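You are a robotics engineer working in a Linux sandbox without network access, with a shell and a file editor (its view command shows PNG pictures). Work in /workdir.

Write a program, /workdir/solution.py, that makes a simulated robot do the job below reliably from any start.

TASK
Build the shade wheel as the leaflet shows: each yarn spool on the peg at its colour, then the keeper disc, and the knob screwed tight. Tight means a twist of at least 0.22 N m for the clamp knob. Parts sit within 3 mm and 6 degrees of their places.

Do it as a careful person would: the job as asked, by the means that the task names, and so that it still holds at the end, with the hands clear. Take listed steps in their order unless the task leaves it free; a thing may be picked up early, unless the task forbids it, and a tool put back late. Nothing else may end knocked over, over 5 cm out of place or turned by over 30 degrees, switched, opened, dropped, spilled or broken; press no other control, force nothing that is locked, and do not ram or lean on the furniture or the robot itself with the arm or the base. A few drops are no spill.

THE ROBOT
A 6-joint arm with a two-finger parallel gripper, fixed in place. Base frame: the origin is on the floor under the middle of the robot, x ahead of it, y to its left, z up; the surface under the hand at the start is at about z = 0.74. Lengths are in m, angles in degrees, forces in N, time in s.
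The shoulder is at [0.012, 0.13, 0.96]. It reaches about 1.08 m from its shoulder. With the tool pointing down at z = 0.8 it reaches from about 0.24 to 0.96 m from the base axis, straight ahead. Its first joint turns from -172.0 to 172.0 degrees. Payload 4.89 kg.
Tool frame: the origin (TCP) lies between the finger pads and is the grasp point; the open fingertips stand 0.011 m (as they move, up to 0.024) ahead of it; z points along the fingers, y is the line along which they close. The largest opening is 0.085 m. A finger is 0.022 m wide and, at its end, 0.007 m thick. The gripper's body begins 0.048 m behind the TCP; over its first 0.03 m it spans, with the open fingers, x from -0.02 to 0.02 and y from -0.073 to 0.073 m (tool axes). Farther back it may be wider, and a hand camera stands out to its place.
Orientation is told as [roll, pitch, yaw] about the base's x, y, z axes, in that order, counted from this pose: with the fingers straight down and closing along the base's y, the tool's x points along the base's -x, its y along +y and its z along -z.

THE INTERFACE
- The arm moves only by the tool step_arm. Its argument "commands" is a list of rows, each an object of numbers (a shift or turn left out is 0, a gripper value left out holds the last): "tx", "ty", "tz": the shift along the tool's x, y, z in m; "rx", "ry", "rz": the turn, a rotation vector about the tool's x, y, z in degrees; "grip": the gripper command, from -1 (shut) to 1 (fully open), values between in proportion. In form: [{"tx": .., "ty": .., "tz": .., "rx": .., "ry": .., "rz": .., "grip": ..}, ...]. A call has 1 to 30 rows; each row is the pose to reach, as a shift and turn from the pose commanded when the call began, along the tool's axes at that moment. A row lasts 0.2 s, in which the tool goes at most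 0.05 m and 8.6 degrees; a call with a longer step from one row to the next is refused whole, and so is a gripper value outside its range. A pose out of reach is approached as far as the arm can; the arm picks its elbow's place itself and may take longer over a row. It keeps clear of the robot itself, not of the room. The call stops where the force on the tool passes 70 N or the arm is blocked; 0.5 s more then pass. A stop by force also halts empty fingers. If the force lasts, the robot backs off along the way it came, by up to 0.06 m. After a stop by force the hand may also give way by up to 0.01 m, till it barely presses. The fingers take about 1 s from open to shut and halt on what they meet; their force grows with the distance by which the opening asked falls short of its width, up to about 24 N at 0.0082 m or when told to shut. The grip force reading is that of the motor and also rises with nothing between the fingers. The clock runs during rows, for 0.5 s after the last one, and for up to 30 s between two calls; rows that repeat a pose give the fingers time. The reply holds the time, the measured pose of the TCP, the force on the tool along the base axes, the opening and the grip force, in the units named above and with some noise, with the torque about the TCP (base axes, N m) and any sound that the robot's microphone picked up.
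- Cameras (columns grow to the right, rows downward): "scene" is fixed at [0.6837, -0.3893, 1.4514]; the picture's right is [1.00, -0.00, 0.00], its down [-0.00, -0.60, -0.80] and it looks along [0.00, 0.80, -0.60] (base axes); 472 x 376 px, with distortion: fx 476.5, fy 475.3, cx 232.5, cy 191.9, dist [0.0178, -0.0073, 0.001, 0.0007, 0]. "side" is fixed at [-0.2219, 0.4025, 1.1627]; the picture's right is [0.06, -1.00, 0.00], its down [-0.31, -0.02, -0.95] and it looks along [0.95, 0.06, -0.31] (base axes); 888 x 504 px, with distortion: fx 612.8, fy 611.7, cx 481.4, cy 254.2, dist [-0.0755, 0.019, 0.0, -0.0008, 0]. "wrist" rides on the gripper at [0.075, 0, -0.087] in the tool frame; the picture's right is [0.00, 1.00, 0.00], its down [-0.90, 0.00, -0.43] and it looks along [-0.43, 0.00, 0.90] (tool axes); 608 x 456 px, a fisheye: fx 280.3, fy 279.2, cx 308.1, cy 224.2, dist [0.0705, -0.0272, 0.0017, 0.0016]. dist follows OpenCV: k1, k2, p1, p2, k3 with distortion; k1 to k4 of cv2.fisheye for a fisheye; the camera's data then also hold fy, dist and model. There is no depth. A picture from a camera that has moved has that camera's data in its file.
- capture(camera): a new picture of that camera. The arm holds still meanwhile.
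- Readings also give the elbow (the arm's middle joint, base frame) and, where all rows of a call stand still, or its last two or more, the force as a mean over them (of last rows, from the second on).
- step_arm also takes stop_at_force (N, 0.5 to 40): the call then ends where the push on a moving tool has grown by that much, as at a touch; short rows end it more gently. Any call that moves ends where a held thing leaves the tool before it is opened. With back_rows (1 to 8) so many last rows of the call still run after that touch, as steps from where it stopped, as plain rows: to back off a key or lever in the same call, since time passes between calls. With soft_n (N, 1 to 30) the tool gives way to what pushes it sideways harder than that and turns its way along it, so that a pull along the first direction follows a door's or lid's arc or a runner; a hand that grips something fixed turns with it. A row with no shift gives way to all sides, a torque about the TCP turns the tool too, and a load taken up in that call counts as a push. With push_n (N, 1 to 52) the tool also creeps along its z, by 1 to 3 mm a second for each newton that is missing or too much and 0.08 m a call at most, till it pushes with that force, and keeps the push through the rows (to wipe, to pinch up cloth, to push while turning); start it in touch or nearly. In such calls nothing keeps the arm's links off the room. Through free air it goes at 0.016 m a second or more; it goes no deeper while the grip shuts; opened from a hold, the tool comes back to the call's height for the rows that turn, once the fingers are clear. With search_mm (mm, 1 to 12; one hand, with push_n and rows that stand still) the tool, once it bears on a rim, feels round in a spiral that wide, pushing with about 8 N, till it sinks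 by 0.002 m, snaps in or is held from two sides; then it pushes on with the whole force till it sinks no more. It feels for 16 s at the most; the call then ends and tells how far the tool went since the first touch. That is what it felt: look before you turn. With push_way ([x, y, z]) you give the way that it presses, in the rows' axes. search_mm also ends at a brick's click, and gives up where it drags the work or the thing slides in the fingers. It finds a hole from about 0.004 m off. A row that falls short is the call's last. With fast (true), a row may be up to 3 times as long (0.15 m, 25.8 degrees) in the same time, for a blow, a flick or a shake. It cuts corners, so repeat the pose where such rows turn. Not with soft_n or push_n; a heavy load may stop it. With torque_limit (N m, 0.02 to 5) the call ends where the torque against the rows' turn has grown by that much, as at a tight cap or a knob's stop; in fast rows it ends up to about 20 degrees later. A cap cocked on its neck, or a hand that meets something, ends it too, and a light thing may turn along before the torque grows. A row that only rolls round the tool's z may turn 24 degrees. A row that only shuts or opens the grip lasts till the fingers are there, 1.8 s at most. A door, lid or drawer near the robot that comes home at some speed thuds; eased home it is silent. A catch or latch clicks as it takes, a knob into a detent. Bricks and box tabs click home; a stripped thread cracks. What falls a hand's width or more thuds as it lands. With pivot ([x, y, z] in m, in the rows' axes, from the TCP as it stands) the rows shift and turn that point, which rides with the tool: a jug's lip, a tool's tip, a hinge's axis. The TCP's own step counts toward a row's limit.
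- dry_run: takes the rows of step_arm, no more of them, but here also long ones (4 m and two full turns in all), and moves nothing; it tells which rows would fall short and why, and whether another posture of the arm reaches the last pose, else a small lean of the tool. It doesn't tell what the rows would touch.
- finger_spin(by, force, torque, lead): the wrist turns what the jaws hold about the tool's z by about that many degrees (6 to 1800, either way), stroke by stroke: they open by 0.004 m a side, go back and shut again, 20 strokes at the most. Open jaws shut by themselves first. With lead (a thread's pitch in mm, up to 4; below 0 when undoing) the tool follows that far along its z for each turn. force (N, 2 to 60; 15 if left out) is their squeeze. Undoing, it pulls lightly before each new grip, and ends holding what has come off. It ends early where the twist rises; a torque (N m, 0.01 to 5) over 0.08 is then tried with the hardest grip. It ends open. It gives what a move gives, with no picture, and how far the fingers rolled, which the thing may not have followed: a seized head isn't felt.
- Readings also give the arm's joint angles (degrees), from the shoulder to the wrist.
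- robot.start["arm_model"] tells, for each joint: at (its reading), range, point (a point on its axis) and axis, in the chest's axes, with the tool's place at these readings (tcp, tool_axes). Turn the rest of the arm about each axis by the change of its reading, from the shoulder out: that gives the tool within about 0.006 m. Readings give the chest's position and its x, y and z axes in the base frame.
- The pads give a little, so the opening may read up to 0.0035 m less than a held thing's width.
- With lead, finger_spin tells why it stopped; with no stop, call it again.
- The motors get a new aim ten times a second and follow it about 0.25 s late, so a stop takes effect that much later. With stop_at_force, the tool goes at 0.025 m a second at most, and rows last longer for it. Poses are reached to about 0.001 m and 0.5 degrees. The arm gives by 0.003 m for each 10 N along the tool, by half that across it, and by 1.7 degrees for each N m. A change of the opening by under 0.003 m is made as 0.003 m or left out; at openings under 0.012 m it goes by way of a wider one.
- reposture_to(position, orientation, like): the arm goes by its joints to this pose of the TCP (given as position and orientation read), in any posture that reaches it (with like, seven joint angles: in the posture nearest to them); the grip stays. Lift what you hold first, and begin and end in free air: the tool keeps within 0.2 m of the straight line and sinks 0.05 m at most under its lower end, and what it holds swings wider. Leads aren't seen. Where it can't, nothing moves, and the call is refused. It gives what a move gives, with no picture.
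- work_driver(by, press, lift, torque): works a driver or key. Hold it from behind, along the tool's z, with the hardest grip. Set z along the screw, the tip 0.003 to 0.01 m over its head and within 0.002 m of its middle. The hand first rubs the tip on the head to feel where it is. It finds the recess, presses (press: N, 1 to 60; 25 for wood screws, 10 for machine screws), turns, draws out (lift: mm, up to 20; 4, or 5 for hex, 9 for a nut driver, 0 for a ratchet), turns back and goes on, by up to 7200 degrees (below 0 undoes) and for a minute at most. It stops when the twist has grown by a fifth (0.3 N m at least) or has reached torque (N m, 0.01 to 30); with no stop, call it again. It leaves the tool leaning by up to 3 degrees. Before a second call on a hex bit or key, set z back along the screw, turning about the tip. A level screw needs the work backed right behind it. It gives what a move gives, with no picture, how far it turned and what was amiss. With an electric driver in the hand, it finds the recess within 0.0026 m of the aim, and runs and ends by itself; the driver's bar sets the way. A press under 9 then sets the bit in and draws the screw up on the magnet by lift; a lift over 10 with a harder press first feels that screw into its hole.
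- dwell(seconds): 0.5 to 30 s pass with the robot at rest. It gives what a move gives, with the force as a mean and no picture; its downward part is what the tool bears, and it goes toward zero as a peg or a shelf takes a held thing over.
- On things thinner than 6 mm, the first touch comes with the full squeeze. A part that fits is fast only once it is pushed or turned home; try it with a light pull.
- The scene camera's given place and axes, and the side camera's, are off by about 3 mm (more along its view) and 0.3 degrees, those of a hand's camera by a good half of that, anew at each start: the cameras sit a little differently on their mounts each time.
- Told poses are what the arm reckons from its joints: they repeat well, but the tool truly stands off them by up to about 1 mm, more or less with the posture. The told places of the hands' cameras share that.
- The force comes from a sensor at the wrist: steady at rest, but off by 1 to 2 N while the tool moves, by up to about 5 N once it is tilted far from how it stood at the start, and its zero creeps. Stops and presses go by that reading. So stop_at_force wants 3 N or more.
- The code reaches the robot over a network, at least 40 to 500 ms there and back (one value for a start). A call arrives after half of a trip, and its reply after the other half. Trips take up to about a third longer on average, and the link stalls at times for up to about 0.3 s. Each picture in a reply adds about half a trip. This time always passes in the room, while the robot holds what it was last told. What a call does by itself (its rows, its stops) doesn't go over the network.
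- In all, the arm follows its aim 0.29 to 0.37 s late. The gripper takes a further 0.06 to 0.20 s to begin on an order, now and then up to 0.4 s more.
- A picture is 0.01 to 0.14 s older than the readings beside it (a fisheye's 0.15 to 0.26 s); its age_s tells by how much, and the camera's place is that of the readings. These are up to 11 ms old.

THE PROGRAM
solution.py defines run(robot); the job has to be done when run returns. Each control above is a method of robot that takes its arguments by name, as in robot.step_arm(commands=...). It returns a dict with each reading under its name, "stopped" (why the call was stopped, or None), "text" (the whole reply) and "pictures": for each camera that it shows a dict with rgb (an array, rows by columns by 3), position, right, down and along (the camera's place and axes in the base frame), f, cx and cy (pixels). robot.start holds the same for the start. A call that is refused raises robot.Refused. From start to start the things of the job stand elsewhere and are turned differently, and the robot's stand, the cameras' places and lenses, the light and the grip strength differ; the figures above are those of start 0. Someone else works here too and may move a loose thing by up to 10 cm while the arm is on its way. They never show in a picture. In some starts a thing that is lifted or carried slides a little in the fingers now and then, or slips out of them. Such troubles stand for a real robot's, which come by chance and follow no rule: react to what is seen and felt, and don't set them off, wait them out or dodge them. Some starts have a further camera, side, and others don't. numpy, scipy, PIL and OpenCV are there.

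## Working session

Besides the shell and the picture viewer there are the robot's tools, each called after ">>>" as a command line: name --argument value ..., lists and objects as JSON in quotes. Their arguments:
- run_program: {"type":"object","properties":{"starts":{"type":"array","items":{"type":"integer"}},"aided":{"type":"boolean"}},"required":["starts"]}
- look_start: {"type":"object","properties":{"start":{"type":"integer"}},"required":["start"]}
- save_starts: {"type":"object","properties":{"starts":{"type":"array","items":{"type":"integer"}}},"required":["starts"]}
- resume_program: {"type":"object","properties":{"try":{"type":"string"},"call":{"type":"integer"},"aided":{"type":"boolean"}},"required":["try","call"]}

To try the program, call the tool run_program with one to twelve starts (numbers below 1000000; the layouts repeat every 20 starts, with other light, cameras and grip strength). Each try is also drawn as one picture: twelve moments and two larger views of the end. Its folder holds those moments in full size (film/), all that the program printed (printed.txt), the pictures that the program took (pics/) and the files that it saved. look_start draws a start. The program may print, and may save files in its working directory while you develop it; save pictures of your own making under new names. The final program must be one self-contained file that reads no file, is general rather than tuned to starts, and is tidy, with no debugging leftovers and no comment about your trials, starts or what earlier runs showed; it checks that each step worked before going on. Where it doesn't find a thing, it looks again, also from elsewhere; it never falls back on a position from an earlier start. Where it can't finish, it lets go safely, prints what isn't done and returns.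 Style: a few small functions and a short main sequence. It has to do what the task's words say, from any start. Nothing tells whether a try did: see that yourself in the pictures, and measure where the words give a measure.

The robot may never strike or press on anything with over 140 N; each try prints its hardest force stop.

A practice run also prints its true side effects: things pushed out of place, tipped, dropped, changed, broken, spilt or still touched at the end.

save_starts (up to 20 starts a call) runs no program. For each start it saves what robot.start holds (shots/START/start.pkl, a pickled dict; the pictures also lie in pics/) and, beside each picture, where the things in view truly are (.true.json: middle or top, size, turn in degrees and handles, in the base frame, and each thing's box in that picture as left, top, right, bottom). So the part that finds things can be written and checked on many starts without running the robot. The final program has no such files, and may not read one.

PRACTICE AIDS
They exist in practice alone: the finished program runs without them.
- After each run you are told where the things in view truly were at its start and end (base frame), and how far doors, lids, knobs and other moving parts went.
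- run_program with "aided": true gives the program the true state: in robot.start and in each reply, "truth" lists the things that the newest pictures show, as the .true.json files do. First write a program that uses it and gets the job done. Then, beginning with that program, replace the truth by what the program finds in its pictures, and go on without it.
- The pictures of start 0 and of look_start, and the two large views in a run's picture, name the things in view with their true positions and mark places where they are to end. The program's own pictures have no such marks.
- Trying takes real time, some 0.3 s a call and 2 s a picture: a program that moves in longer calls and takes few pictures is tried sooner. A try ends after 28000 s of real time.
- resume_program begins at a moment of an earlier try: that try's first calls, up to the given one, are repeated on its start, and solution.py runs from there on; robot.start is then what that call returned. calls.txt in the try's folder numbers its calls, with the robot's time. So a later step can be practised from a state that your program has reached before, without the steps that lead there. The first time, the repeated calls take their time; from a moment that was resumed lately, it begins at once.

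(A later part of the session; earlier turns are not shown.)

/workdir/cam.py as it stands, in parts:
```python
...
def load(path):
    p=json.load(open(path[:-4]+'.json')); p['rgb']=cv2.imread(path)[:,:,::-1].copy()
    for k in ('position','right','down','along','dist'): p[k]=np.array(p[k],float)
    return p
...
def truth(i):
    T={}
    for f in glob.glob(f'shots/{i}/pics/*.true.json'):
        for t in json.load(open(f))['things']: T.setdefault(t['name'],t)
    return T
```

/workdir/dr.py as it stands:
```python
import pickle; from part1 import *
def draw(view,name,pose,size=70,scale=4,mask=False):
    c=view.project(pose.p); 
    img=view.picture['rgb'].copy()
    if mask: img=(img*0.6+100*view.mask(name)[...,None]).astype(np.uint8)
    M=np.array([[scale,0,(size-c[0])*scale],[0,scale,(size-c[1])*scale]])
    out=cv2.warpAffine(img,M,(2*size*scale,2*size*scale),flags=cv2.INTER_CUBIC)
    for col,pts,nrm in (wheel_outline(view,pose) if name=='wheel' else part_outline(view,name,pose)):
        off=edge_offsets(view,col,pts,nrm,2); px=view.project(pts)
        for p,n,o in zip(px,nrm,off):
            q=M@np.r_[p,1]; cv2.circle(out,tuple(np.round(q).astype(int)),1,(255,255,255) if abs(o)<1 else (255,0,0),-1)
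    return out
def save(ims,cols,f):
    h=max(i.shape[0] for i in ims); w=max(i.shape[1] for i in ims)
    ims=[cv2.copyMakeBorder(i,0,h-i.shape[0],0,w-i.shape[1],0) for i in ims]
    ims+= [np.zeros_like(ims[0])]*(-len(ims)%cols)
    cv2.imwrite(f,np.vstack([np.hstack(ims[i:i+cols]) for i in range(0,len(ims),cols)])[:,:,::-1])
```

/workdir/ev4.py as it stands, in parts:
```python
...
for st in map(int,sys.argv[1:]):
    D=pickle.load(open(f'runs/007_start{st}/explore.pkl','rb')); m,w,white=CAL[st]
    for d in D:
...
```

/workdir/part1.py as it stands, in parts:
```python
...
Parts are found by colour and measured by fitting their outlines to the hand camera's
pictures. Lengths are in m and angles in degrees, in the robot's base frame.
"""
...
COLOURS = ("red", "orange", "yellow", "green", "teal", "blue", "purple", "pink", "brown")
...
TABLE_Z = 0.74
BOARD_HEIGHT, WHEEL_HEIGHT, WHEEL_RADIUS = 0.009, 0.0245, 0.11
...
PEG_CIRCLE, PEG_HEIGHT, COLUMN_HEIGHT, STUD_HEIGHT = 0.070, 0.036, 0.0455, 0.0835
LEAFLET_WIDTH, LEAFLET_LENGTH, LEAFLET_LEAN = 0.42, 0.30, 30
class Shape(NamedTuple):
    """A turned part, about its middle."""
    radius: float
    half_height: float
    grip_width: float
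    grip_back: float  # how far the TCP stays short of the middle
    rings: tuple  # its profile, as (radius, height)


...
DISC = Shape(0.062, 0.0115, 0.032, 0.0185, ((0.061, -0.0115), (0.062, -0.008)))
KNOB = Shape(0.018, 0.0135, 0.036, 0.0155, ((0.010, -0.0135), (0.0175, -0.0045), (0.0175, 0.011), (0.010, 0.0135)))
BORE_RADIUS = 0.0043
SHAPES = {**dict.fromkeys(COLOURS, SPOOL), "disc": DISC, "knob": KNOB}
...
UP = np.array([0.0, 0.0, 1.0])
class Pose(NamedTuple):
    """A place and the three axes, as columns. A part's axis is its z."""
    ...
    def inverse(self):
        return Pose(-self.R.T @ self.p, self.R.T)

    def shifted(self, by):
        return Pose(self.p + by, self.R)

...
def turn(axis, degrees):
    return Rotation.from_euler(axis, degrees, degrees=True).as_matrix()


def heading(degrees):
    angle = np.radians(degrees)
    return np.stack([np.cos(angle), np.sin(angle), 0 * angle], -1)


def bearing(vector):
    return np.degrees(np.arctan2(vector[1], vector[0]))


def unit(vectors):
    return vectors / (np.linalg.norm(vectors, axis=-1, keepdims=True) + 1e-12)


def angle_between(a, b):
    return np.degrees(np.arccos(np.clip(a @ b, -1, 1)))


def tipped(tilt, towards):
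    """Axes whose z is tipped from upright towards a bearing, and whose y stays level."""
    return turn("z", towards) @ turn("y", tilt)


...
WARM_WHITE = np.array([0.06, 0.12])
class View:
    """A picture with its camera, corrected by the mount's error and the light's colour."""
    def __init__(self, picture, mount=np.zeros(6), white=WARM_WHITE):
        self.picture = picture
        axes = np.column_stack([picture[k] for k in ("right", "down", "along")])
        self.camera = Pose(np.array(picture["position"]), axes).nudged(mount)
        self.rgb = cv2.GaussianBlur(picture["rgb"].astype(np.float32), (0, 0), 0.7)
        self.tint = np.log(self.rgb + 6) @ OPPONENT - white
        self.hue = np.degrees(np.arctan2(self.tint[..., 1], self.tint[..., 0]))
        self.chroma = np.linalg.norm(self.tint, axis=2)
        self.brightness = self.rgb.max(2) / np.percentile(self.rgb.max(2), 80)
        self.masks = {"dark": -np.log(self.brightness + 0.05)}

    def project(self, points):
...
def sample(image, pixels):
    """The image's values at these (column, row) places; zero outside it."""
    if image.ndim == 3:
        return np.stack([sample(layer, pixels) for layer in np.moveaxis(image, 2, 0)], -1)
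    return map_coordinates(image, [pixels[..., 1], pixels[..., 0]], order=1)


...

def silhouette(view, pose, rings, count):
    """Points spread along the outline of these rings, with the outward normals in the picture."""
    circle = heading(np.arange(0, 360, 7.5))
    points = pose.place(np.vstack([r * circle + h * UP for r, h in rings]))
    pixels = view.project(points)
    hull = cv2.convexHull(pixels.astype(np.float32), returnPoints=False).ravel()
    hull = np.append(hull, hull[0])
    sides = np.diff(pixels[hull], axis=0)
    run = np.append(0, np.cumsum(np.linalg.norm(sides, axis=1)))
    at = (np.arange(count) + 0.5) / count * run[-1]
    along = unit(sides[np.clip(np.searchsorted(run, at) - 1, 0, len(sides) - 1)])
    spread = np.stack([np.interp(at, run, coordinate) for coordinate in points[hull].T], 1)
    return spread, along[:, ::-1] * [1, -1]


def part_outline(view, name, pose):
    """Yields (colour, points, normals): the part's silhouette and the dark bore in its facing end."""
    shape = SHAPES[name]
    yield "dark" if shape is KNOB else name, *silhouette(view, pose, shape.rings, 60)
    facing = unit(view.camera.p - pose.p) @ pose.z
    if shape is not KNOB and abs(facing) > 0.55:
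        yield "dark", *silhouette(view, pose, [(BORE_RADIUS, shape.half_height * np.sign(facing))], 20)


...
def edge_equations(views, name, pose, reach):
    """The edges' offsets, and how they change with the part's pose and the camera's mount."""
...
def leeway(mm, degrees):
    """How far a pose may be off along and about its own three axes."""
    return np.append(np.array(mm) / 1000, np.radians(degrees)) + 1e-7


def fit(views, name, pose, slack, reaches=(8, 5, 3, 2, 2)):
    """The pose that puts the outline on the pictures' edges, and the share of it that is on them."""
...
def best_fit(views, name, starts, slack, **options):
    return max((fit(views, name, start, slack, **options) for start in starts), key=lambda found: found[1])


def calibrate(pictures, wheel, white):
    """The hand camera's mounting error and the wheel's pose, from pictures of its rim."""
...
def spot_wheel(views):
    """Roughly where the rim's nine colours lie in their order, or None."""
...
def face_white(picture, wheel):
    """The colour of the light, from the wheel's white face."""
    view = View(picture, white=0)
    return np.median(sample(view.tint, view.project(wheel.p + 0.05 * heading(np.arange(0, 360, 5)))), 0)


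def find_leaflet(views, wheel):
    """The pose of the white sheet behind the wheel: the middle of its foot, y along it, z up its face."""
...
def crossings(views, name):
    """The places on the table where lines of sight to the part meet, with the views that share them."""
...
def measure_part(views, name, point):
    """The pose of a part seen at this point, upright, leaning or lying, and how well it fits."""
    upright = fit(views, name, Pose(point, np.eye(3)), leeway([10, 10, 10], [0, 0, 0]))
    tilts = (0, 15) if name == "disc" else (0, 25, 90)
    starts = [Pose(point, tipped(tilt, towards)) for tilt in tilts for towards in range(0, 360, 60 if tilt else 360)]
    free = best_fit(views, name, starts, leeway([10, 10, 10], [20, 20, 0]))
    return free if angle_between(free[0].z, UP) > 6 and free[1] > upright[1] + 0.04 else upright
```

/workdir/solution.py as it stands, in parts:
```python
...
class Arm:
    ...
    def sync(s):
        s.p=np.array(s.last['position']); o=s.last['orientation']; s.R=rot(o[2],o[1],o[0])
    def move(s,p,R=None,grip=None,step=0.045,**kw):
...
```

```bash
cd /workdir && sed -i 's/(0.0175, -0.0045), (0.0175, 0.011)/(0.0173, -0.0053), (0.0173, 0.0114)/' part1.py && cat > part2.py <<'E'


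# ---------------------------------------------------------------- the arm

DOWN = np.diag([-1.0, 1.0, -1.0])  # the tool's axes with the fingers straight down
SHOULDER = np.array([0.06, 0.0, 0.96])  # where the first two joint axes meet
CARRY_Z = TABLE_Z + 0.17  # from this height on, what the hand holds clears the stud
FINGER_GAP = 0.007  # between an open finger and the part


class Setback(Exception):
    """A step that did not work."""


def azimuth(point):
    return bearing(point - SHOULDER)


def posture(tool):
    """The tool's place, its lean as a rotation vector, and its yaw within a half turn of the arm's."""
    rotation = Rotation.from_matrix(tool.R @ DOWN)
    _, _, z, w = rotation.as_quat()
    yaw = azimuth(tool.p) + (np.degrees(2 * np.arctan2(z, w)) - azimuth(tool.p) + 180) % 360 - 180
    lean = rotation * Rotation.from_euler("z", -yaw, degrees=True)
    return np.array([*tool.p, *lean.as_rotvec(degrees=True), yaw])


def way(start, goal, pace):
    """Poses along the straight line from start to goal, at most a pace and 8 degrees apart."""
    a, b = posture(start), posture(goal)
    turning = np.linalg.norm(b[3:6] - a[3:6]) + abs(b[6] - a[6])
    count = 1 + int(max(np.linalg.norm(b[:3] - a[:3]) / pace, turning / 8))
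    return [Pose(at[:3], Rotation.from_rotvec(at[3:6], degrees=True).as_matrix() @ turn("z", at[6]) @ DOWN)
            for at in np.linspace(a, b, count + 1)[1:]]


def reachable(tool):
    """Whether the two long links span the way from the shoulder to the wrist."""
    centre = tool.p - 0.242 * tool.z - SHOULDER
    normal = heading(bearing(centre) + np.degrees(np.arccos(0.133 / max(np.hypot(*centre[:2]), 0.133))))
    return 0.3 < np.linalg.norm(centre + 0.1 * unit(np.cross(normal, tool.z)) - 0.133 * normal) < 0.808


def drawn_back(tool, height=CARRY_Z):
    """The pose backed off along the tool's axis to at least that height."""
    return tool.shifted(tool.z * max(height - tool.p[2], 0) / tool.z[2])


class Arm:
    """The robot, moved by poses of its tool."""

    def __init__(self, robot):
        self.robot = robot
        self.note(robot.start)

    def note(self, reading):
        """Keeps a reply's readings and tells why its call was stopped, if it was."""
        axes = Rotation.from_euler("xyz", reading["orientation"], degrees=True).as_matrix() @ DOWN
        self.tool, self.reading = Pose(np.array(reading["position"]), axes), reading
        return reading["stopped"]

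    def push(self, goal, pace, **options):
        """Goes towards the goal; tells why it stopped on the way, if it did."""
        poses = [self.tool, *way(self.tool, goal, pace)]
        for first in range(0, len(poses) - 1, 20):
            steps = [poses[first].inverse() @ pose for pose in poses[first + 1:first + 21]]
            rows = [dict(zip(("tx", "ty", "tz", "rx", "ry", "rz"),
                             map(float, (*step.p, *Rotation.from_matrix(step.R).as_rotvec(degrees=True)))))
                    for step in steps]
            if self.note(self.robot.step_arm(commands=rows, **options)):
                return self.reading["stopped"]
        return None

    def move(self, goal, pace=0.04, **options):
        if self.push(goal, pace, **options):
            raise Setback(self.reading["stopped"])

    def travel(self, goal):
        """Draws back to the carrying height and crosses over to the goal, which is at least as high."""
        if self.tool.p[2] < CARRY_Z - 0.003:
            self.move(drawn_back(self.tool), pace=0.02)
        self.move(goal)

    def grip(self, opening):
        self.note(self.robot.step_arm(commands=[{"grip": 2 * opening / 0.085 - 1}]))

    def picture(self):
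        self.note(self.robot.dwell(seconds=0.5))
        return self.robot.capture(camera="wrist")["pictures"]["wrist"]


# ---------------------------------------------------------------- what is where

class Job:
    """The arm, and what is known of the things on the table."""

    def __init__(self, robot):
        self.arm = Arm(robot)
        self.mount, self.white = np.zeros(6), WARM_WHITE
        self.wheel = self.leaflet = None
        self.overview = []  # views of the whole board
        self.loose = {}  # the poses of the parts that lie about
        self.seated = []
        self.held = self.hold = None  # the part in the hand, and its pose in the tool's frame

    def look(self):
        return View(self.arm.picture(), self.mount, self.white)

    def seat(self, name):
        """Where the part is to end."""
        if name in COLOURS:
            foot = PEG_CIRCLE * heading(40 * COLOURS.index(name))
        else:
            foot = UP * (COLUMN_HEIGHT + (2 * DISC.half_height if name == "knob" else 0))
        return self.wheel @ Pose(foot + SHAPES[name].half_height * UP, np.eye(3))


def vantage(point, height, aside=0.0, yaw=0.0, roll=0.0):
    """A pose within easy reach from which the hand camera sees the point."""
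    distance = np.clip(np.hypot(*(point - SHOULDER)[:2]) - 0.04, 0.38, 0.78)
    facing = turn("z", azimuth(point))
    place = SHOULDER * [1, 1, 0] + facing @ [distance, aside, height]
    return Pose(place, facing @ turn("y", -10) @ turn("x", roll) @ turn("z", yaw) @ DOWN)


def look_from(job, pose):
    job.arm.travel(pose)
    return job.look()


def track_wheel(job, views):
    """Refines the wheel's pose; tells whether these views show it about there."""
    pose, support = fit(views, "wheel", job.wheel, leeway([5, 5, 0], [0, 0, 3]))
    if support > 0.3:
        job.wheel = pose
    return support > 0.3


def find_wheel(job):
    """Finds the wheel, and measures the light's colour and the hand camera's mount on it."""
    hint = spot_wheel([View(job.arm.robot.capture(camera="scene")["pictures"]["scene"])])
    for place in ([hint.p] if hint else []) + [SHOULDER + 0.65 * heading(a) for a in (0, 40, 80, -40, -80)]:
        view = look_from(job, vantage(place, CARRY_Z + 0.14))
        wheel = spot_wheel([view])
        if wheel is None:
            continue
        poses = [vantage(wheel.p, CARRY_Z, yaw=yaw) for yaw in (-80, 80)]
        poses += [vantage(wheel.p, CARRY_Z + 0.03, aside=-0.003 * roll, roll=roll) for roll in (30, -30)]
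        pictures = [view.picture] + [look_from(job, pose).picture for pose in poses]
        job.white = face_white(pictures[-1], wheel)
        job.mount, job.wheel = calibrate(pictures, wheel, job.white)
        if track_wheel(job, [View(picture, job.mount, job.white) for picture in pictures]):
            return
    raise Setback("the wheel is not to be seen")


def recognise(job, views, name, guesses=()):
    """The part's pose, if these views show it near one of the guesses or anywhere else."""
    for places in ([(guess.p, views) for guess in guesses], crossings(views, name)):
        found = [measure_part(seen_in, name, point) for point, seen_in in places]
        pose, support = max(found, key=lambda item: item[1], default=(None, 0))
        if support > 0.65:
            return pose
    return None


def survey(job, spread=0.2, nearer=0.0):
    """Looks over the board from three places and notes every loose part that is seen."""
    along = np.cross(UP, heading(azimuth(job.wheel.p)))
    places = job.wheel.p - nearer * heading(azimuth(job.wheel.p)) + np.outer([-spread, 0, spread], along)
    views = [look_from(job, vantage(place, CARRY_Z + 0.09)) for place in places]
    job.overview += views
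    for name in SHAPES:
        if name not in job.seated and (pose := recognise(job, views, name)):
            job.loose[name] = pose


def locate(job, name):
    """Measures the part from two places close by. If it is not there, searches ever more widely."""
    for search in (None, (0.2, 0.0), (0.42, 0.05), (0.1, 0.1), (0.25, 0.25)):
        if search:
            survey(job, *search)
        if name not in job.loose:
            continue
        last = job.loose.pop(name)
        views = [look_from(job, vantage(last.p, CARRY_Z, aside)) for aside in (-0.055, 0.055)]
        if np.linalg.norm(last.p - job.wheel.p) < WHEEL_RADIUS:
            track_wheel(job, views)
        if pose := recognise(job, views, name, [last]):
            job.loose[name] = pose
            return pose
    raise Setback("it is not to be seen")


# ---------------------------------------------------------------- room for the hand

def hand_spheres(opening):
    """The hand as spheres (x, y, z, radius) in the tool's frame."""
    finger = [(x, out, z, 0.004) for x in (-0.007, 0, 0.007)
              for out, z in ((0.004, 0.018), (0.004, 0.004), (0.01, 0.012), (0.01, 0), (0.01, -0.012))]
    finger += [(x, 0.018, z, 0.012) for x in (-0.008, 0.008) for z in (-0.033, -0.055)]
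    fingers = [(x, side * (opening / 2 + out), z, r) for x, out, z, r in finger for side in (-1, 1)]
    body = [(0, -0.02, -0.068, 0.02), (0, 0.02, -0.068, 0.02), (0, 0, -0.1, 0.038), (0, 0, -0.14, 0.038),
            (0, 0, -0.2, 0.06), (0, 0, -0.26, 0.07), (0.081, 0, -0.102, 0.022), (-0.043, 0, -0.101, 0.024)]
    return np.array(fingers + body)


def obstacles(job, but):
    """Everything on the board but one part, as cylinders: middles, axes, radii and half heights."""
    parts = {**job.loose, **{name: job.seat(name) for name in job.seated}}
    solids = [(pose.p, pose.z, *SHAPES[name][:2]) for name, pose in parts.items() if name != but]
    posts = [(np.zeros(3), WHEEL_RADIUS, -WHEEL_HEIGHT), (np.zeros(3), 0.012, COLUMN_HEIGHT), (np.zeros(3), 0.004, STUD_HEIGHT)]
    posts += [(PEG_CIRCLE * heading(40 * k), 0.004, PEG_HEIGHT) for k in range(9)]
    solids += [(job.wheel.place(foot + height / 2 * UP), UP, radius, abs(height) / 2) for foot, radius, height in posts]
    return [np.array(column) for column in zip(*solids)]


def clearance(job, solids, points, radii):
    """The least gap between these spheres and the cylinders or the leaflet."""
    middles, axes, widths, halves = solids
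    offsets = points[:, None] - middles
    along = (offsets * axes).sum(2)
    beyond = np.stack([np.linalg.norm(offsets - along[..., None] * axes, axis=2) - widths, np.abs(along) - halves])
    to_solids = np.linalg.norm(np.maximum(beyond, 0), axis=0).min(1)
    sheet = job.leaflet.inverse().place(points) - [0.1, 0, LEAFLET_LENGTH / 2]
    to_sheet = np.linalg.norm(np.maximum(np.abs(sheet) - [0.1, LEAFLET_WIDTH / 2, LEAFLET_LENGTH / 2], 0), axis=1)
    return np.min(np.minimum(to_solids, to_sheet) - radii)


def best_approach(job, name, part, holds):
    """The roomiest (tool pose, hold) that has the part at this pose in one of these holds, or None."""
    solids, hand = obstacles(job, but=name), hand_spheres(SHAPES[name].grip_width + 2 * FINGER_GAP)
    floor, best, choice = job.wheel.p[2] - WHEEL_HEIGHT + 0.0015, -np.inf, None
    for hold, spin in product(holds, range(0, 360, 10)):
        tool = Pose(part.p, part.R @ turn("z", spin)) @ hold.inverse()
        lean = angle_between(tool.z, -UP)
        off_the_board = np.hypot(*(tool.p - 0.2 * tool.z - job.wheel.p)[:2]) > 0.35
        if lean > (30 if off_the_board else 58) or np.min(tool.place(hand[:, :3])[:, 2] - hand[:, 3]) < floor:
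            continue
        start, twist = drawn_back(tool), abs(posture(tool)[6] - azimuth(tool.p))
        if twist < 140 and reachable(tool) and reachable(start):
            gap = min(clearance(job, solids, tool.place(hand[:, :3]) + t * (start.p - tool.p), hand[:, 3]) for t in (0, 0.15, 0.4, 1))
            merit = 1000 * min(gap, 0.02) - twist / 30 - lean / 5
            if gap > 0.002 and merit > best:
                best, choice = merit, (tool, hold)
    return choice


def plan_grasp(job, name, part, tilts=(0, 12, 22, 45, 75, 90, 135)):
    """A grasp as near to the part's own axis, and as deep, as reach and room allow; or None."""
    for tilt, shallow in product(tilts, (0, 0.002, 0.004)):
        holds = [Pose((SHAPES[name].grip_back + shallow) * UP, DOWN @ turn("y", t)) for t in {tilt, -tilt}]
        if grasp := best_approach(job, name, part, holds):
            return grasp
    return None


def bare_spots(job, name):
    """Places round the wheel with room for the part, those first that look most like the bare board."""
    floor, radius = job.wheel.p - WHEEL_HEIGHT * UP, SHAPES[name].radius
    circle, solids = heading(np.arange(0, 360, 10)), obstacles(job, but=name)
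    ranked = []
    for spot in floor + np.vstack([distance * circle for distance in (0.18, 0.22, 0.26, 0.3)]):
        if clearance(job, solids, np.array([spot + 0.015 * UP]), radius) > 0.035:
            blemish = min(np.percentile(np.linalg.norm(
                sample(view.tint, view.project(spot + (radius + 0.025) * circle))
                - np.median(sample(view.tint, view.project(floor + 0.125 * circle)), 0), axis=1), 85) for view in job.overview[:3])
            ranked.append((blemish + 0.2 * np.linalg.norm(spot - floor), spot))
    return [spot for _, spot in sorted(ranked, key=lambda item: item[0])[:25]]


def plan_rest(job):
    """Where and how to set the held part down: upright if the hold allows, else so that it can be stood up."""
    name, shape = job.held, SHAPES[job.held]
    spots = bare_spots(job, name)
    rests = [(Pose(spot + shape.half_height * UP, np.eye(3)), 0) for spot in spots]
    rests += [(Pose(spot + shape.radius * UP, tipped(90, towards)), 45) for spot in spots for towards in range(0, 360, 30)]
    for part, next_tilt in rests:
        approach = best_approach(job, name, part, [job.hold])
        if approach and plan_grasp(job, name, part, [next_tilt]):
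            return approach[0]
    raise Setback("there is no room to set it down")


# ---------------------------------------------------------------- handling the parts

def still_held(job):
    return job.held is not None and abs(job.arm.reading["grip_width"] - SHAPES[job.held].grip_width) < 0.005


def measure_hold(job, view):
    """Measures how the part sits between the fingers."""
    if not still_held(job):
        raise Setback("it slipped from the fingers")
    tool = job.arm.tool
    starts = [(tool @ job.hold).shifted(-slid * UP) for slid in (0, 0.005, 0.01)]
    pose, support = best_fit([view], job.held, starts, leeway([4, 0.5, 4], [0.5, 5, 0]))
    if support < 0.5:
        raise Setback("it sits askew in the fingers")
    job.hold = tool.inverse() @ pose


def pick(job, name, part):
    """Takes the part up; tells whether it is held along its axis."""
    arm, grasp = job.arm, plan_grasp(job, name, part)
    if grasp is None:
        survey(job)
        raise Setback("there is no room to grasp it")
    tool, hold = grasp
    arm.travel(drawn_back(tool))
    arm.grip(SHAPES[name].grip_width + 2 * FINGER_GAP)
    arm.move(tool.shifted(-0.065 * tool.z), pace=0.02)
    seen, support = fit([job.look()], name, part, leeway([1.5, 1.5, 1.5], [0, 0, 0]))
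    if support < 0.55:
        raise Setback("it has moved")
    arm.move(tool.shifted(seen.p - part.p), pace=0.005, stop_at_force=7)
    arm.grip(0)
    job.held, job.hold = name, hold
    if not still_held(job):
        raise Setback("the fingers missed it")
    arm.move(drawn_back(arm.tool), pace=0.02)
    return angle_between(hold.z, -UP) < 1


def let_go(job):
    """Opens the fingers and draws them back."""
    arm, name = job.arm, job.held
    job.loose[name], job.held = arm.tool @ job.hold, None
    arm.grip(SHAPES[name].grip_width + 2 * FINGER_GAP)
    arm.move(drawn_back(arm.tool), pace=0.02)


def set_down(job):
    """Frees the hand: what it still holds is lowered onto a bare spot until it touches."""
    arm = job.arm
    if not still_held(job):
        job.held = None
        arm.grip(0.06)
        return
    tool = plan_rest(job)
    arm.travel(drawn_back(tool))
    measure_hold(job, job.look())
    tool = plan_rest(job)
    arm.travel(drawn_back(tool))
    arm.move(tool.shifted(-0.045 * tool.z), pace=0.02)
    arm.move(tool.shifted(0.008 * UP), pace=0.005, stop_at_force=7)
    if not arm.push(tool.shifted(-0.014 * UP), pace=0.002, stop_at_force=4) or not still_held(job):
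        raise Setback("it did not come to rest")
    let_go(job)


def slip_on(job):
    """Lowers the held part over its peg or the stud."""
    arm, name = job.arm, job.held
    depth = (PEG_HEIGHT if name in COLOURS else STUD_HEIGHT) + job.wheel.p[2] - job.seat(name).p[2] + SHAPES[name].half_height
    for _ in range(3):
        approach = best_approach(job, name, job.seat(name), [job.hold])
        if approach is None:
            raise Setback("there is no room at its seat")
        axes = (approach[0] @ job.hold).R
        arm.travel(drawn_back(approach[0]))
        view = job.look()
        measure_hold(job, view)
        if not track_wheel(job, [view]):
            find_wheel(job)
            continue
        goal = Pose(job.seat(name).p, axes) @ job.hold.inverse()
        above = goal.shifted((depth + 0.006) * UP)
        arm.move(above, pace=0.005, stop_at_force=7)
        arm.move(above)
        if name == "knob":
            arm.push(goal.shifted(0.005 * UP), pace=0.002, stop_at_force=4)
            arm.push(arm.tool, pace=0.002, push_n=5)
        else:
            arm.push(goal.shifted(-0.003 * UP), pace=0.002, stop_at_force=5)
        short = arm.tool.p[2] - goal.p[2]
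        if still_held(job) and short < depth - 0.004:
            return
    raise Setback("it does not go on")


def start_thread(job):
    """Presses the held knob onto the stud and turns it until the thread has taken."""
    arm = job.arm
    knob = arm.tool @ job.hold
    room = posture(arm.tool)[6] - azimuth(arm.tool.p) + 140
    arm.push(Pose(knob.p, turn("z", -min(room, 140)) @ knob.R) @ job.hold.inverse(), pace=0.002, push_n=5, torque_limit=0.15)


def is_seated(job, name, part):
    """Whether the part stands on its seat; for the knob, anywhere on the thread above it."""
    off = part.p - job.seat(name).p
    return np.hypot(*off[:2]) < 0.003 and abs(off[2]) < (0.011 if name == "knob" else 0.003) and angle_between(part.z, UP) < 6


def mount(job, name):
    """Brings one part to its seat, by way of the board where it cannot be taken along its axis."""
    for _ in range(12):
        try:
            set_down(job)
            part = locate(job, name)
            if is_seated(job, name, part):
                del job.loose[name]
                job.seated.append(name)
                return
            if pick(job, name, part):
                slip_on(job)
                if name == "knob":
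                    start_thread(job)
                let_go(job)
        except Setback as setback:
            print(f"{name}: {setback}")
    raise Setback(f"{name} could not be put on")


def tighten(job):
    """Spins the knob down until the twist reaches the torque wanted."""
    arm = job.arm
    knob = recognise(job, [look_from(job, vantage(job.wheel.p, CARRY_Z, aside)) for aside in (-0.055, 0.055)], "knob", [job.seat("knob")])
    tool = Pose(np.array([*job.wheel.p[:2], knob.p[2] + KNOB.grip_back]), turn("z", azimuth(job.wheel.p)) @ DOWN)
    arm.travel(drawn_back(tool))
    job.look()
    arm.move(tool, pace=0.005, stop_at_force=7)
    for _ in range(6):
        stopped = arm.note(arm.robot.finger_spin(by=720, lead=1.25, torque=0.33))
        if stopped:
            break
    arm.grip(0.06)
    arm.travel(vantage(job.wheel.p, CARRY_Z + 0.1))


def run(robot):
    job = Job(robot)
    try:
        find_wheel(job)
        survey(job)
        job.leaflet = find_leaflet([View(robot.start["pictures"]["scene"])], job.wheel)
        for name in SHAPES:
            mount(job, name)
        tighten(job)
    except (Setback, robot.Refused) as setback:
        print("Not done:", setback)
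E
cat > dbg.py <<'E'


# ---------------------------------------------------------------- DEBUG (development only)
def _debug():
    import functools, pickle
    g = globals(); log = open("debug.txt", "w")
    def show(x):
        if isinstance(x, Pose): return f"P({np.round(x.p*1e3,1).tolist()} t{angle_between(np.abs(x.z[2:]),np.ones(1)):.1f}@{bearing(x.z):.0f} x@{bearing(x.R[:,0]):.1f})"
        if isinstance(x, (tuple, list)) and len(x) < 4: return "(" + ", ".join(map(show, x)) + ")"
        if isinstance(x, (float, np.floating)): return f"{x:.3f}"
        if isinstance(x, (str, int, bool, np.bool_)) or x is None: return str(x)
        return "."
    state = {"depth": 0, "calls": 0}
    def wrap(name, extra=None):
        f = g[name]
        @functools.wraps(f)
        def w(*a, **k):
            state["depth"] += 1
            try:
                r = f(*a, **k)
            except Setback as e:
                print(" " * state["depth"], name, "SETBACK", e, file=log, flush=True); raise
            finally:
                state["depth"] -= 1
            print(" " * state["depth"], name, *[x for x in a if isinstance(x, str)], "->", show(r), extra(*a) if extra else "", file=log, flush=True)
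            return r
        g[name] = w
    for n in ("find_leaflet", "locate", "plan_rest", "pick", "slip_on", "mount", "tighten", "start_thread"):
        wrap(n)
    wrap("find_wheel", lambda j: f"{show(j.wheel)} mount {np.round(j.mount[:3]*1e3,1)} {np.degrees(j.mount[3:]).round(2)} white {j.white.round(2)}")
    wrap("survey", lambda j, *a: " ".join(f"{n}{show(p)}" for n, p in j.loose.items()))
    wrap("measure_hold", lambda j, v: f"hold {np.round(j.hold.p*1e3,1)} tilt {np.degrees(j.hold.z[:2]).round(1)} sup {state['sup']:.2f}")
    wrap("track_wheel", lambda j, v: f"{show(j.wheel)} sup {state['sup']:.2f}")
    fit0 = g["fit"]; bf0 = g["best_fit"]; mp0 = g["measure_part"]; loc0 = g["locate"]
    def fit_(*a, **k):
        r = fit0(*a, **k); state["sup"] = r[1]
        if sys._getframe(1).f_code.co_name == "pick": print("    pregrasp", np.round((r[0].p - a[2].p) * 1e3, 1), f"sup {r[1]:.2f}", file=log)
        return r
    def bf_(*a, **k):
        r = bf0(*a, **k); state["sup"] = r[1]; return r
    def mp_(*a, **k):
        r = mp0(*a, **k)
        if len(a[0]) == 2 and r[1] > .45: print("      measure", a[1], show(r), file=log)
        return r
    import sys
    g["fit"], g["best_fit"], g["measure_part"] = fit_, bf_, mp_
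    note0 = Arm.note
    def note(self, r):
        s = note0(self, r); state["calls"] += 1
        if s or sys._getframe(1).f_code.co_name == "tighten" or (sys._getframe(1).f_code.co_name == "push" and sys._getframe(1).f_locals["options"]):
            print("    call", r["clock"], r["position"], r["orientation"], r["ft_force"], r["moment"], r["grip_width"], r["grip_force"], s, r.get("fingers rolled", ""), file=log, flush=True)
        return s
    Arm.note = note
    job0 = Job.__init__
    def init(self, robot):
        job0(self, robot); state["job"] = self
    Job.__init__ = init
_debug()
E
cat > mk.sh <<'E'
#!/bin/sh
cd /workdir; if [ "$1" = final ]; then cat part1.py part2.py > solution.py; else cat part1.py part2.py dbg.py > solution.py; fi; python -m py_compile solution.py && wc -l solution.py
E
chmod +x mk.sh; ./mk.sh
```

```text
849 solution.py
```

>>> run_program --starts '[1]'

```text
start 1: the program ran to its end; ended at 1129 s after 883 calls; force stops 0; side effects: none; picture: runs/008_start1/film.png
truly, at the start (base frame, m): wheel base middle [0.514, 0.398, 0.803], turned -44.0 degrees; red yarn spool middle [0.337, 0.485, 0.771], turned 135.0 degrees; orange yarn spool middle [0.726, 0.136, 0.771], turned 124.0 degrees; yellow yarn spool middle [0.363, 0.711, 0.771], turned -125.0 degrees; green yarn spool middle [0.561, 0.216, 0.771], turned 155.0 degrees; teal yarn spool middle [0.199, 0.436, 0.762], turned 162.0 degrees; blue yarn spool middle [0.456, 0.616, 0.771], turned -52.0 degrees; purple yarn spool middle [0.634, 0.277, 0.771], turned -149.0 degrees; pink yarn spool middle [0.313, 0.575, 0.771], turned -14.0 degrees; brown yarn spool middle [0.4, 0.549, 0.771], turned 135.0 degrees; keeper disc middle [0.782, 0.238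, 0.76], turned 135.0 degrees; clamp knob middle [0.729, 0.354, 0.762], turned 135.0 degrees; yarn board middle [0.535, 0.414, 0.744], turned -45.0 degrees
truly, at the end (base frame, m): wheel base middle [0.514, 0.398, 0.803], turned -44.0 degrees; red yarn spool middle [0.465, 0.347, 0.795], turned 61.0 degrees; orange yarn spool middle [0.51, 0.329, 0.795], turned 81.0 degrees; yellow yarn spool middle [0.555, 0.341, 0.795], turned 175.0 degrees; green yarn spool middle [0.582, 0.381, 0.795], turned -178.0 degrees; teal yarn spool middle [0.577, 0.429, 0.795], turned -169.0 degrees; blue yarn spool middle [0.542, 0.462, 0.795], turned 14.0 degrees; purple yarn spool middle [0.494, 0.465, 0.795], turned 168.0 degrees; pink yarn spool middle [0.456, 0.437, 0.795], turned -57.0 degrees; brown yarn spool middle [0.445, 0.39, 0.795], turned 172.0 degrees; keeper disc middle [0.515, 0.398, 0.83], turned 149.0 degrees; clamp knob middle [0.729, 0.354, 0.762], turned 135.0 degrees; yarn board middle [0.535, 0.414, 0.744], turned -45.0 degrees; shade wheel leaflet middle [0.725, 0.604, 0.873], turned -45.0 degrees
yellow: it has moved
disc: it is not to be seen
disc: it is not to be seen
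disc: it is not to be seen
disc: it is not to be seen
disc: it is not to be seen
disc: it is not to be seen
disc: it is not to be seen
disc: it is not to be seen
disc: it is not to be seen
disc: it is not to be seen
disc: it is not to be seen
Not done: disc could not be put on
```

```bash
cd /workdir; ls runs/008_start1; sed -n 1,48p runs/008_start1/debug.txt | cut -c1-260; grep -n -A14 "mount brown" runs/008_start1/debug.txt | cut -c1-220; grep -n "measure disc" runs/008_start1/debug.txt | head -5
```

```text
calls.txt
debug.txt
film
film.png
pics
printed.txt
solution.py
  track_wheel -> True P([513.6, 398.1, 773.8] t0.0@108 x@-133.5) sup 0.93
 find_wheel -> None P([513.6, 398.1, 773.8] t0.0@108 x@-133.5) mount [-0.3 -0.5  0.9] [0.03 0.15 0.18] white [0.01 0.06]
      measure red (P([335.5, 486.0, 769.7] t0.0@118 x@-0.0), 0.762)
      measure red (P([336.2, 485.1, 771.8] t0.0@-151 x@0.0), 0.994)
      measure orange (P([727.1, 136.9, 770.2] t0.0@-29 x@0.0), 0.919)
      measure yellow (P([361.8, 709.8, 772.5] t0.0@173 x@-0.0), 0.938)
      measure green (P([561.4, 216.9, 771.7] t0.0@-53 x@0.0), 1.000)
      measure green (P([562.3, 216.6, 770.1] t0.0@-68 x@-0.0), 0.781)
      measure pink (P([312.6, 574.5, 771.9] t0.0@92 x@-0.0), 0.894)
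      measure knob (P([647.3, 600.2, 803.9] t23.2@23 x@-3.8), 0.717)
 survey -> None redP([336.2, 485.1, 771.8] t0.0@-151 x@0.0) orangeP([727.1, 136.9, 770.2] t0.0@-29 x@0.0) yellowP([361.8, 709.8, 772.5] t0.0@173 x@-0.0) greenP([561.4, 216.9, 771.7] t0.0@-53 x@0.0) blueP([455.1, 615.4, 772.4] t0.0@-100 x@0.0) purpleP([633.7, 2
 find_leaflet -> P([656.5, 545.1, 743.3] t30.0@46 x@45.8) 
      measure red (P([336.1, 484.8, 772.1] t0.0@29 x@-0.0), 1.000)
  locate red -> P([336.1, 484.8, 772.1] t0.0@29 x@-0.0) 
    pregrasp [-0.1  0.3 -0. ] sup 1.00
    call 57.3 [0.3365, 0.4856, 0.7863] [0.0, 0.1, 59.9] [0.3, -0.5, 0.8] [0.08, 0.07, 0.03] 0.0504 0.0 None 
  pick red -> True 
   measure_hold -> None hold [ 0.3 -0.2 14.9] tilt [-0.2 -0. ] sup 0.75
   track_wheel -> True P([513.4, 398.5, 773.8] t0.0@112 x@-133.5) sup 0.71
    call 68.2 [0.4655, 0.3479, 0.8533] [0.1, -0.3, -13.4] [-0.3, -0.2, 0.2] [0.03, -0.03, 0.03] 0.0348 32.7 None 
    call 73.8 [0.4653, 0.3476, 0.8137] [-0.2, 0.1, -13.4] [0.1, 0.2, -0.5] [-0.02, 0.03, 0.03] 0.0348 32.7 None 
    call 75.5 [0.4654, 0.3475, 0.8102] [-0.2, 0.1, -13.4] [-0.1, 0.2, -0.3] [-0.03, -0.02, 0.02] 0.0348 32.8 stopped in row 3: the force on the tool changed by as much as was asked; the commanded pose now lies on the row's line, as far along as the tool got 
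  slip_on -> None 
   track_wheel -> True P([513.3, 398.1, 773.8] t0.0@101 x@-133.5) sup 0.80
      measure red (P([464.8, 347.6, 795.8] t0.0@-106 x@-0.0), 1.000)
  locate red -> P([464.8, 347.6, 795.8] t0.0@-106 x@-0.0) 
 mount red -> None 
      measure orange (P([726.3, 137.1, 771.6] t0.0@15 x@-0.0), 0.994)
  locate orange -> P([726.3, 137.1, 771.6] t0.0@15 x@-0.0) 
    pregrasp [-0.6 -0.2  0.4] sup 0.96
    call 103.0 [0.7256, 0.1371, 0.7855] [0.0, 0.1, 9.6] [0.0, 0.0, -0.3] [-0.01, 0.0, 0.03] 0.05 0.0 None 
  pick orange -> True 
   measure_hold -> None hold [-0.3 -0.5 14.1] tilt [-0.1 -0. ] sup 0.86
   track_wheel -> True P([513.5, 398.1, 773.8] t0.0@112 x@-133.5) sup 0.87
    call 113.5 [0.5092, 0.3285, 0.8524] [0.0, 0.0, -33.3] [0.6, 0.0, 0.4] [-0.01, 0.09, 0.01] 0.0356 32.3 None 
    call 119.2 [0.5093, 0.3289, 0.8136] [0.3, -0.3, -33.4] [0.2, 0.3, -0.4] [-0.04, 0.02, 0.02] 0.0356 32.8 None 
    call 120.6 [0.5093, 0.329, 0.8097] [0.3, -0.3, -33.4] [0.6, -0.2, 0.4] [0.0, 0.11, 0.01] 0.0356 32.9 stopped in row 3: the force on the tool changed by as much as was asked; the commanded pose now lies on the row's line, as far along as the tool got 
  slip_on -> None 
   track_wheel -> True P([513.4, 398.2, 773.8] t0.0@99 x@-133.5) sup 0.76
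      measure orange (P([509.9, 329.3, 795.5] t0.0@44 x@0.0), 0.981)
  locate orange -> P([509.9, 329.3, 795.5] t0.0@44 x@0.0) 
 mount orange -> None 
      measure yellow (P([362.1, 710.5, 771.6] t0.0@76 x@0.0), 0.956)
  locate yellow -> P([362.1, 710.5, 771.6] t0.0@76 x@0.0) 
    pregrasp [0. 0. 0.] sup 0.00
   pick SETBACK it has moved
      measure yellow (P([286.0, 658.3, 771.5] t0.0@89 x@0.0), 0.863)
  locate yellow -> P([286.0, 658.3, 771.5] t0.0@89 x@0.0) 
163: mount brown -> None 
164-      measure disc (P([781.8, 238.1, 762.2] t0.0@-125 x@0.0), 0.956)
165-  locate disc -> P([781.8, 238.1, 762.2] t0.0@-125 x@0.0) 
166-    pregrasp [-0.1 -0.  -0.2] sup 0.84
167-    call 504.9 [0.782, 0.2382, 0.781] [-0.2, -0.1, 19.9] [0.3, -0.7, 0.6] [0.11, 0.06, 0.0] 0.046 0.1 None 
168-  pick disc -> True 
169-   measure_hold -> None hold [ 0.5 -0.2 22.5] tilt [ 0.8 -0. ] sup 0.81
170-   track_wheel -> True P([513.8, 398.3, 773.8] t0.0@58 x@-133.5) sup 0.40
171-    call 513.5 [0.5146, 0.3997, 0.8971] [-0.3, 0.7, 36.6] [0.4, -0.6, -0.5] [0.09, 0.06, 0.0] 0.0296 32.6 None 
172-    call 519.2 [0.5148, 0.399, 0.8581] [-0.3, 0.7, 36.6] [0.4, 0.0, 0.2] [-0.01, 0.06, -0.01] 0.0296 32.7 None 
173-    call 520.8 [0.515, 0.3992, 0.8545] [-0.2, 0.6, 36.6] [0.3, 0.3, 1.0] [0.0, 0.03, 0.0] 0.0296 32.6 stopped in row 4: the force on the tool changed by as much as was asked; the commanded pose now lies on the row's 
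174-  slip_on -> None 
175-   track_wheel -> True P([513.4, 398.1, 773.8] t0.0@54 x@-133.5) sup 0.50
176-      measure disc (P([514.5, 398.5, 832.6] t0.0@52 x@0.0), 0.544)
177-   survey -> None knobP([728.8, 355.1, 761.6] t0.0@165 x@-0.0) discP([514.3, 398.7, 832.7] t0.0@-2 x@0.0)
83:      measure disc (P([781.7, 238.7, 761.8] t0.0@-167 x@0.0), 0.800)
164:      measure disc (P([781.8, 238.1, 762.2] t0.0@-125 x@0.0), 0.956)
176:      measure disc (P([514.5, 398.5, 832.6] t0.0@52 x@0.0), 0.544)
179:      measure disc (P([514.4, 398.7, 832.7] t0.0@46 x@-0.0), 0.556)
184:      measure disc (P([514.6, 399.1, 832.9] t0.0@40 x@-0.0), 0.643)
```

```bash
cd /workdir && ls runs/008_start1/pics | sed -n 1,6p; grep -n capture runs/008_start1/calls.txt | sed -n 70,80p; cat >> dr.py <<'E'
import re,glob,cam
def runinfo(run):
    L=[l for l in open(f'runs/{run}/debug.txt') if 'find_wheel ->' in l][0]
    a=[np.array(x.replace(',',' ').split(),float) for x in re.findall(r'\[([^\]]*)\]',L)]
    yaw=float(re.search(r'x@([-\d.]+)',L).group(1))
    return np.r_[a[1]/1e3,np.radians(a[2])],Pose(a[0]/1e3,turn('z',yaw)),a[3]
def views(run):
    m,w,white=runinfo(run)
    fs=sorted(glob.glob(f'runs/{run}/pics/*wrist.png'))
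    return fs,(lambda f:View(cam.load(f),m,white)),w
E
python - <<'E'
from dr import *
fs,V,w=views('008_start1'); print(len(fs))
for i,f in enumerate(fs[66:80],66): print(i,f[-14:],cam.load(f)['position'].round(3))
E
```

```text
000_scene.json
000_scene.png
000_side.json
000_side.png
000_wrist.json
000_wrist.png
317:317 448.4 s capture
320:320 451.0 s capture
325:325 456.4 s capture
331:331 466.9 s capture
341:341 485.4 s capture
344:344 487.9 s capture
348:348 493.6 s capture
351:351 496.2 s capture
356:356 501.5 s capture
362:362 512.0 s capture
372:372 527.0 s capture
247
66 /340_wrist.png [0.388 0.404 0.998]
67 /351_wrist.png [0.409 0.305 0.984]
68 /354_wrist.png [0.327 0.378 0.983]
69 /358_wrist.png [0.378 0.41  0.983]
70 /361_wrist.png [0.284 0.467 0.983]
71 /366_wrist.png [0.362 0.484 0.938]
72 /373_wrist.png [0.451 0.316 0.998]
73 /384_wrist.png [0.393 0.26  0.984]
74 /387_wrist.png [0.314 0.337 0.984]
75 /391_wrist.png [0.676 0.146 0.984]
76 /394_wrist.png [0.642 0.25  0.984]
77 /399_wrist.png [0.711 0.212 0.933]
78 /406_wrist.png [0.453 0.352 0.998]
79 /416_wrist.png [0.453 0.273 0.984]
```

```bash
cd /workdir && python - <<'E'
from dr import *
fs,V,w=views('008_start1')
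vs=[V(f) for f in fs[79:81]]
p,s=measure_part(vs,'disc',w.p+0.057*UP); print(p.p,s)
ims=[draw(v,'disc',p,160,2,mask=m) for m in (0,1) for v in vs]
save(ims,2,'v/a.png')
E
```

```text
[0.51442273 0.39851181 0.83261679] 0.55625
```

View /workdir/v/a.png

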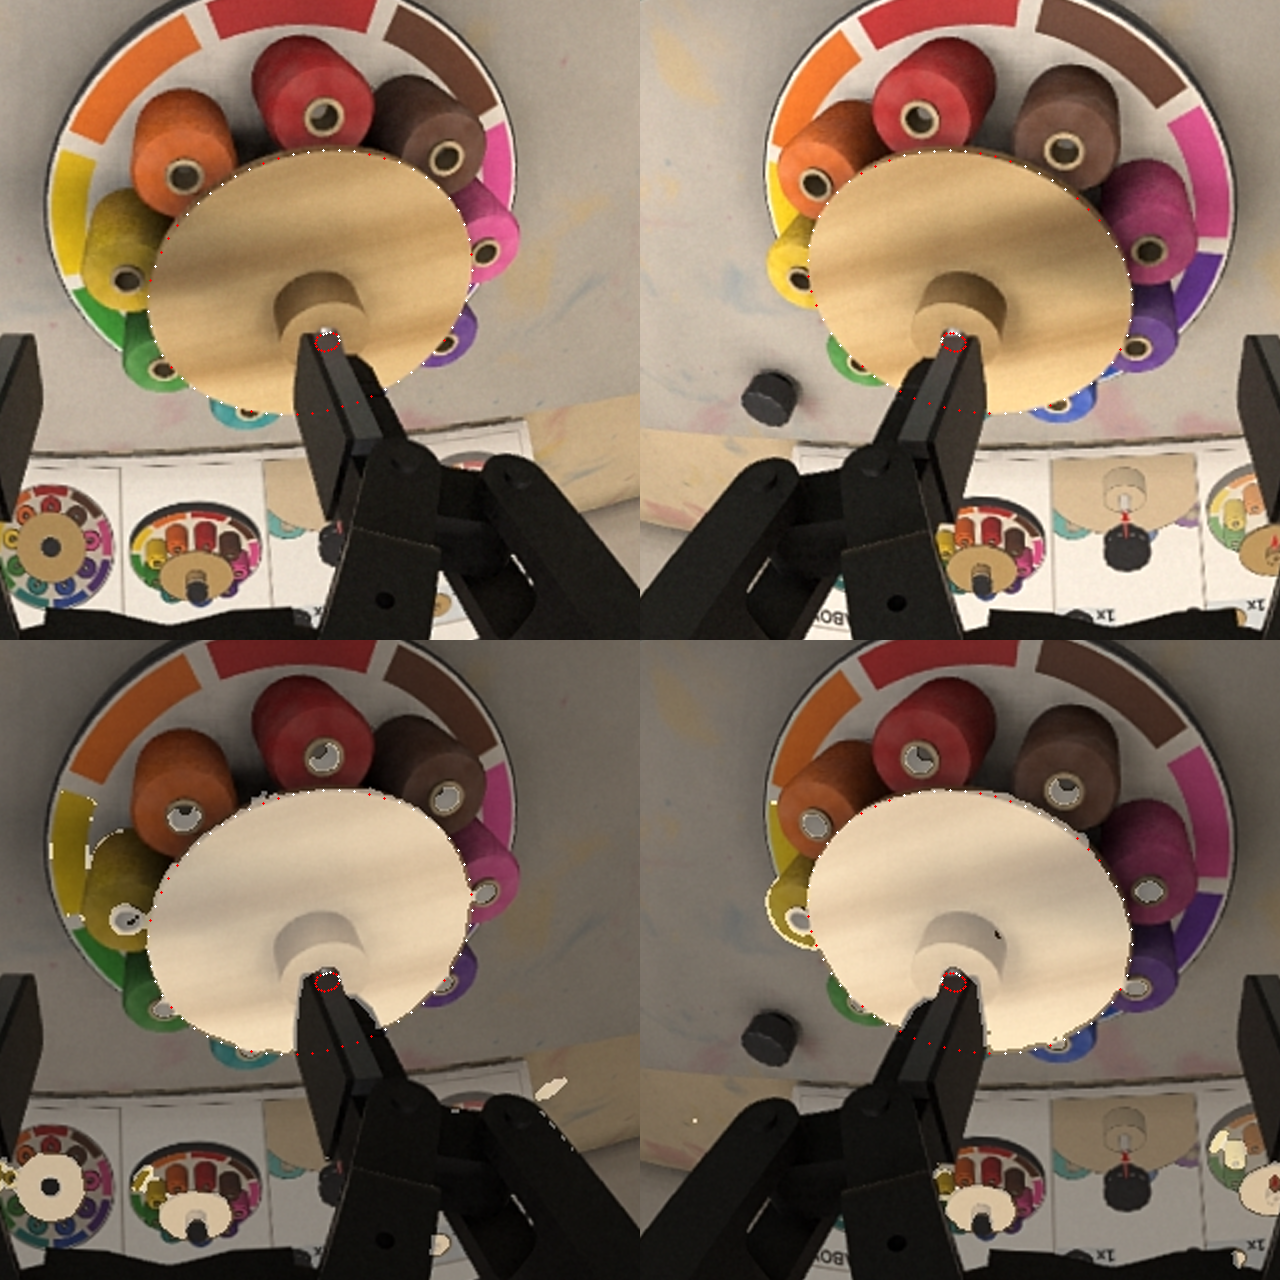

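```bash
cd /workdir && python - <<'E'
s=open('part1.py').read()
s=s.replace('''def silhouette(view, pose, rings, count):''','''def silhouette(view, pose, rings):''')
s=s.replace('''    at = (np.arange(count) + 0.5) / count * run[-1]
''','''    count = int(max(rings)[0] / 0.0003)
    at = (np.arange(count) + 0.5) / count * run[-1]
''')
s=s.replace("shape.rings, 60)","shape.rings)").replace("np.sign(facing))], 20)","np.sign(facing))])")
open('part1.py','w').write(s)
E
cat > /tmp/k.py <<'E'
import sys; sys.path.insert(0,'/workdir')
import part1; from dr import *
from cam import truth
CAL=pickle.load(open('cal.pkl','rb'))
DOWN=np.diag([-1.,1,-1])
def tool(r): return Pose(np.array(r['position']),Rotation.from_euler('xyz',r['orientation'],degrees=True).as_matrix()@DOWN)
data=[]
for st in (5,6,7,10,15):
    D=pickle.load(open(f'runs/007_start{st}/explore.pkl','rb')); m,w,white=CAL[st]
    vs=[View(d[1],m,white) for d in D if d[0] in('disc_view','disc_pre')]; pre=[d for d in D if d[0]=='disc_pre'][0]; h=[d for d in D if d[0]=='disc_hover'][0]
    data.append((vs,View(h[1],m,white),tool(h[2]),tool(pre[2]),w,np.array(truth(st)['keeper disc']['centre'])))
fs,V,w1=views('008_start1'); sv=[V(f) for f in fs[79:81]]
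for rings in (((61,-11.5),(62,-8)),((62,-7.5),),((62,-7),),((62,-6.5),),((61.7,-7.5),),((62.3,-7.5),),((61,-9.5),(62,-7)),((61.7,-9),(61.7,-7))):
    K=DISC._replace(rings=tuple((a/1e3,b/1e3) for a,b in rings)); part1.DISC=K; part1.SHAPES['disc']=K
    out=[]
    for vs,hv,t,pre,w,c in data:
        p,s=fit(vs,'disc',Pose(c,np.eye(3)),leeway([5,5,5],[0,0,0]))
        rms=np.nanmedian(np.abs(edge_equations(vs,'disc',p,2)[1]))
        q,s2=fit([hv],'disc',t@Pose(np.array([0,0,.0185]),DOWN),leeway([3,0.5,4],[1,5,0])); rel=t.inverse()@q
        exp=pre.inverse().place(p.p)
        out.append((rms,s,(p.p[2]-(w.p[2]-.0245+.0115))*1e3,(rel.p[0]-exp[0])*1e3,(rel.p[2]-(.779-p.p[2]))*1e3,np.degrees(rel.z[0]),s2))
    p,s=measure_part(sv,'disc',w1.p+0.057*UP)
    print(rings,np.mean(out,0).round(2),((p.p-w1.p-.057*UP)*1e3).round(1),round(s,2))
E
python /tmp/k.py
```

```text
((61, -11.5), (62, -8)) [ 0.25  0.92  1.81  0.36 -0.29  0.56  0.77] [0.9 0.5 1.7] 0.68
((62, -7.5),) [ 0.24  0.93  1.29  0.3  -0.39  0.43  0.77] [0.7 0.2 1.2] 0.7
((62, -7),) [ 0.23  0.94  0.8   0.27 -0.44  0.33  0.78] [0.7 0.2 0.7] 0.7
((62, -6.5),) [ 0.23  0.94  0.33  0.26 -0.46  0.26  0.75] [0.7 0.2 0.1] 0.7
((61.7, -7.5),) [ 0.26  0.92  2.02  0.28 -0.18  0.46  0.78] [ 0.2 -0.   1.7] 0.69
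((62.3, -7.5),) [ 0.28  0.94  0.56  0.34 -0.58  0.4   0.78] [1.  0.5 0.7] 0.69
((61, -9.5), (62, -7)) [ 0.23  0.94  0.8   0.27 -0.44  0.33  0.78] [0.7 0.3 0.7] 0.69
((61.7, -9), (61.7, -7)) [ 0.3   0.93  1.52  0.32 -0.29  0.2   0.79] [0.8 0.3 1.3] 0.69
```

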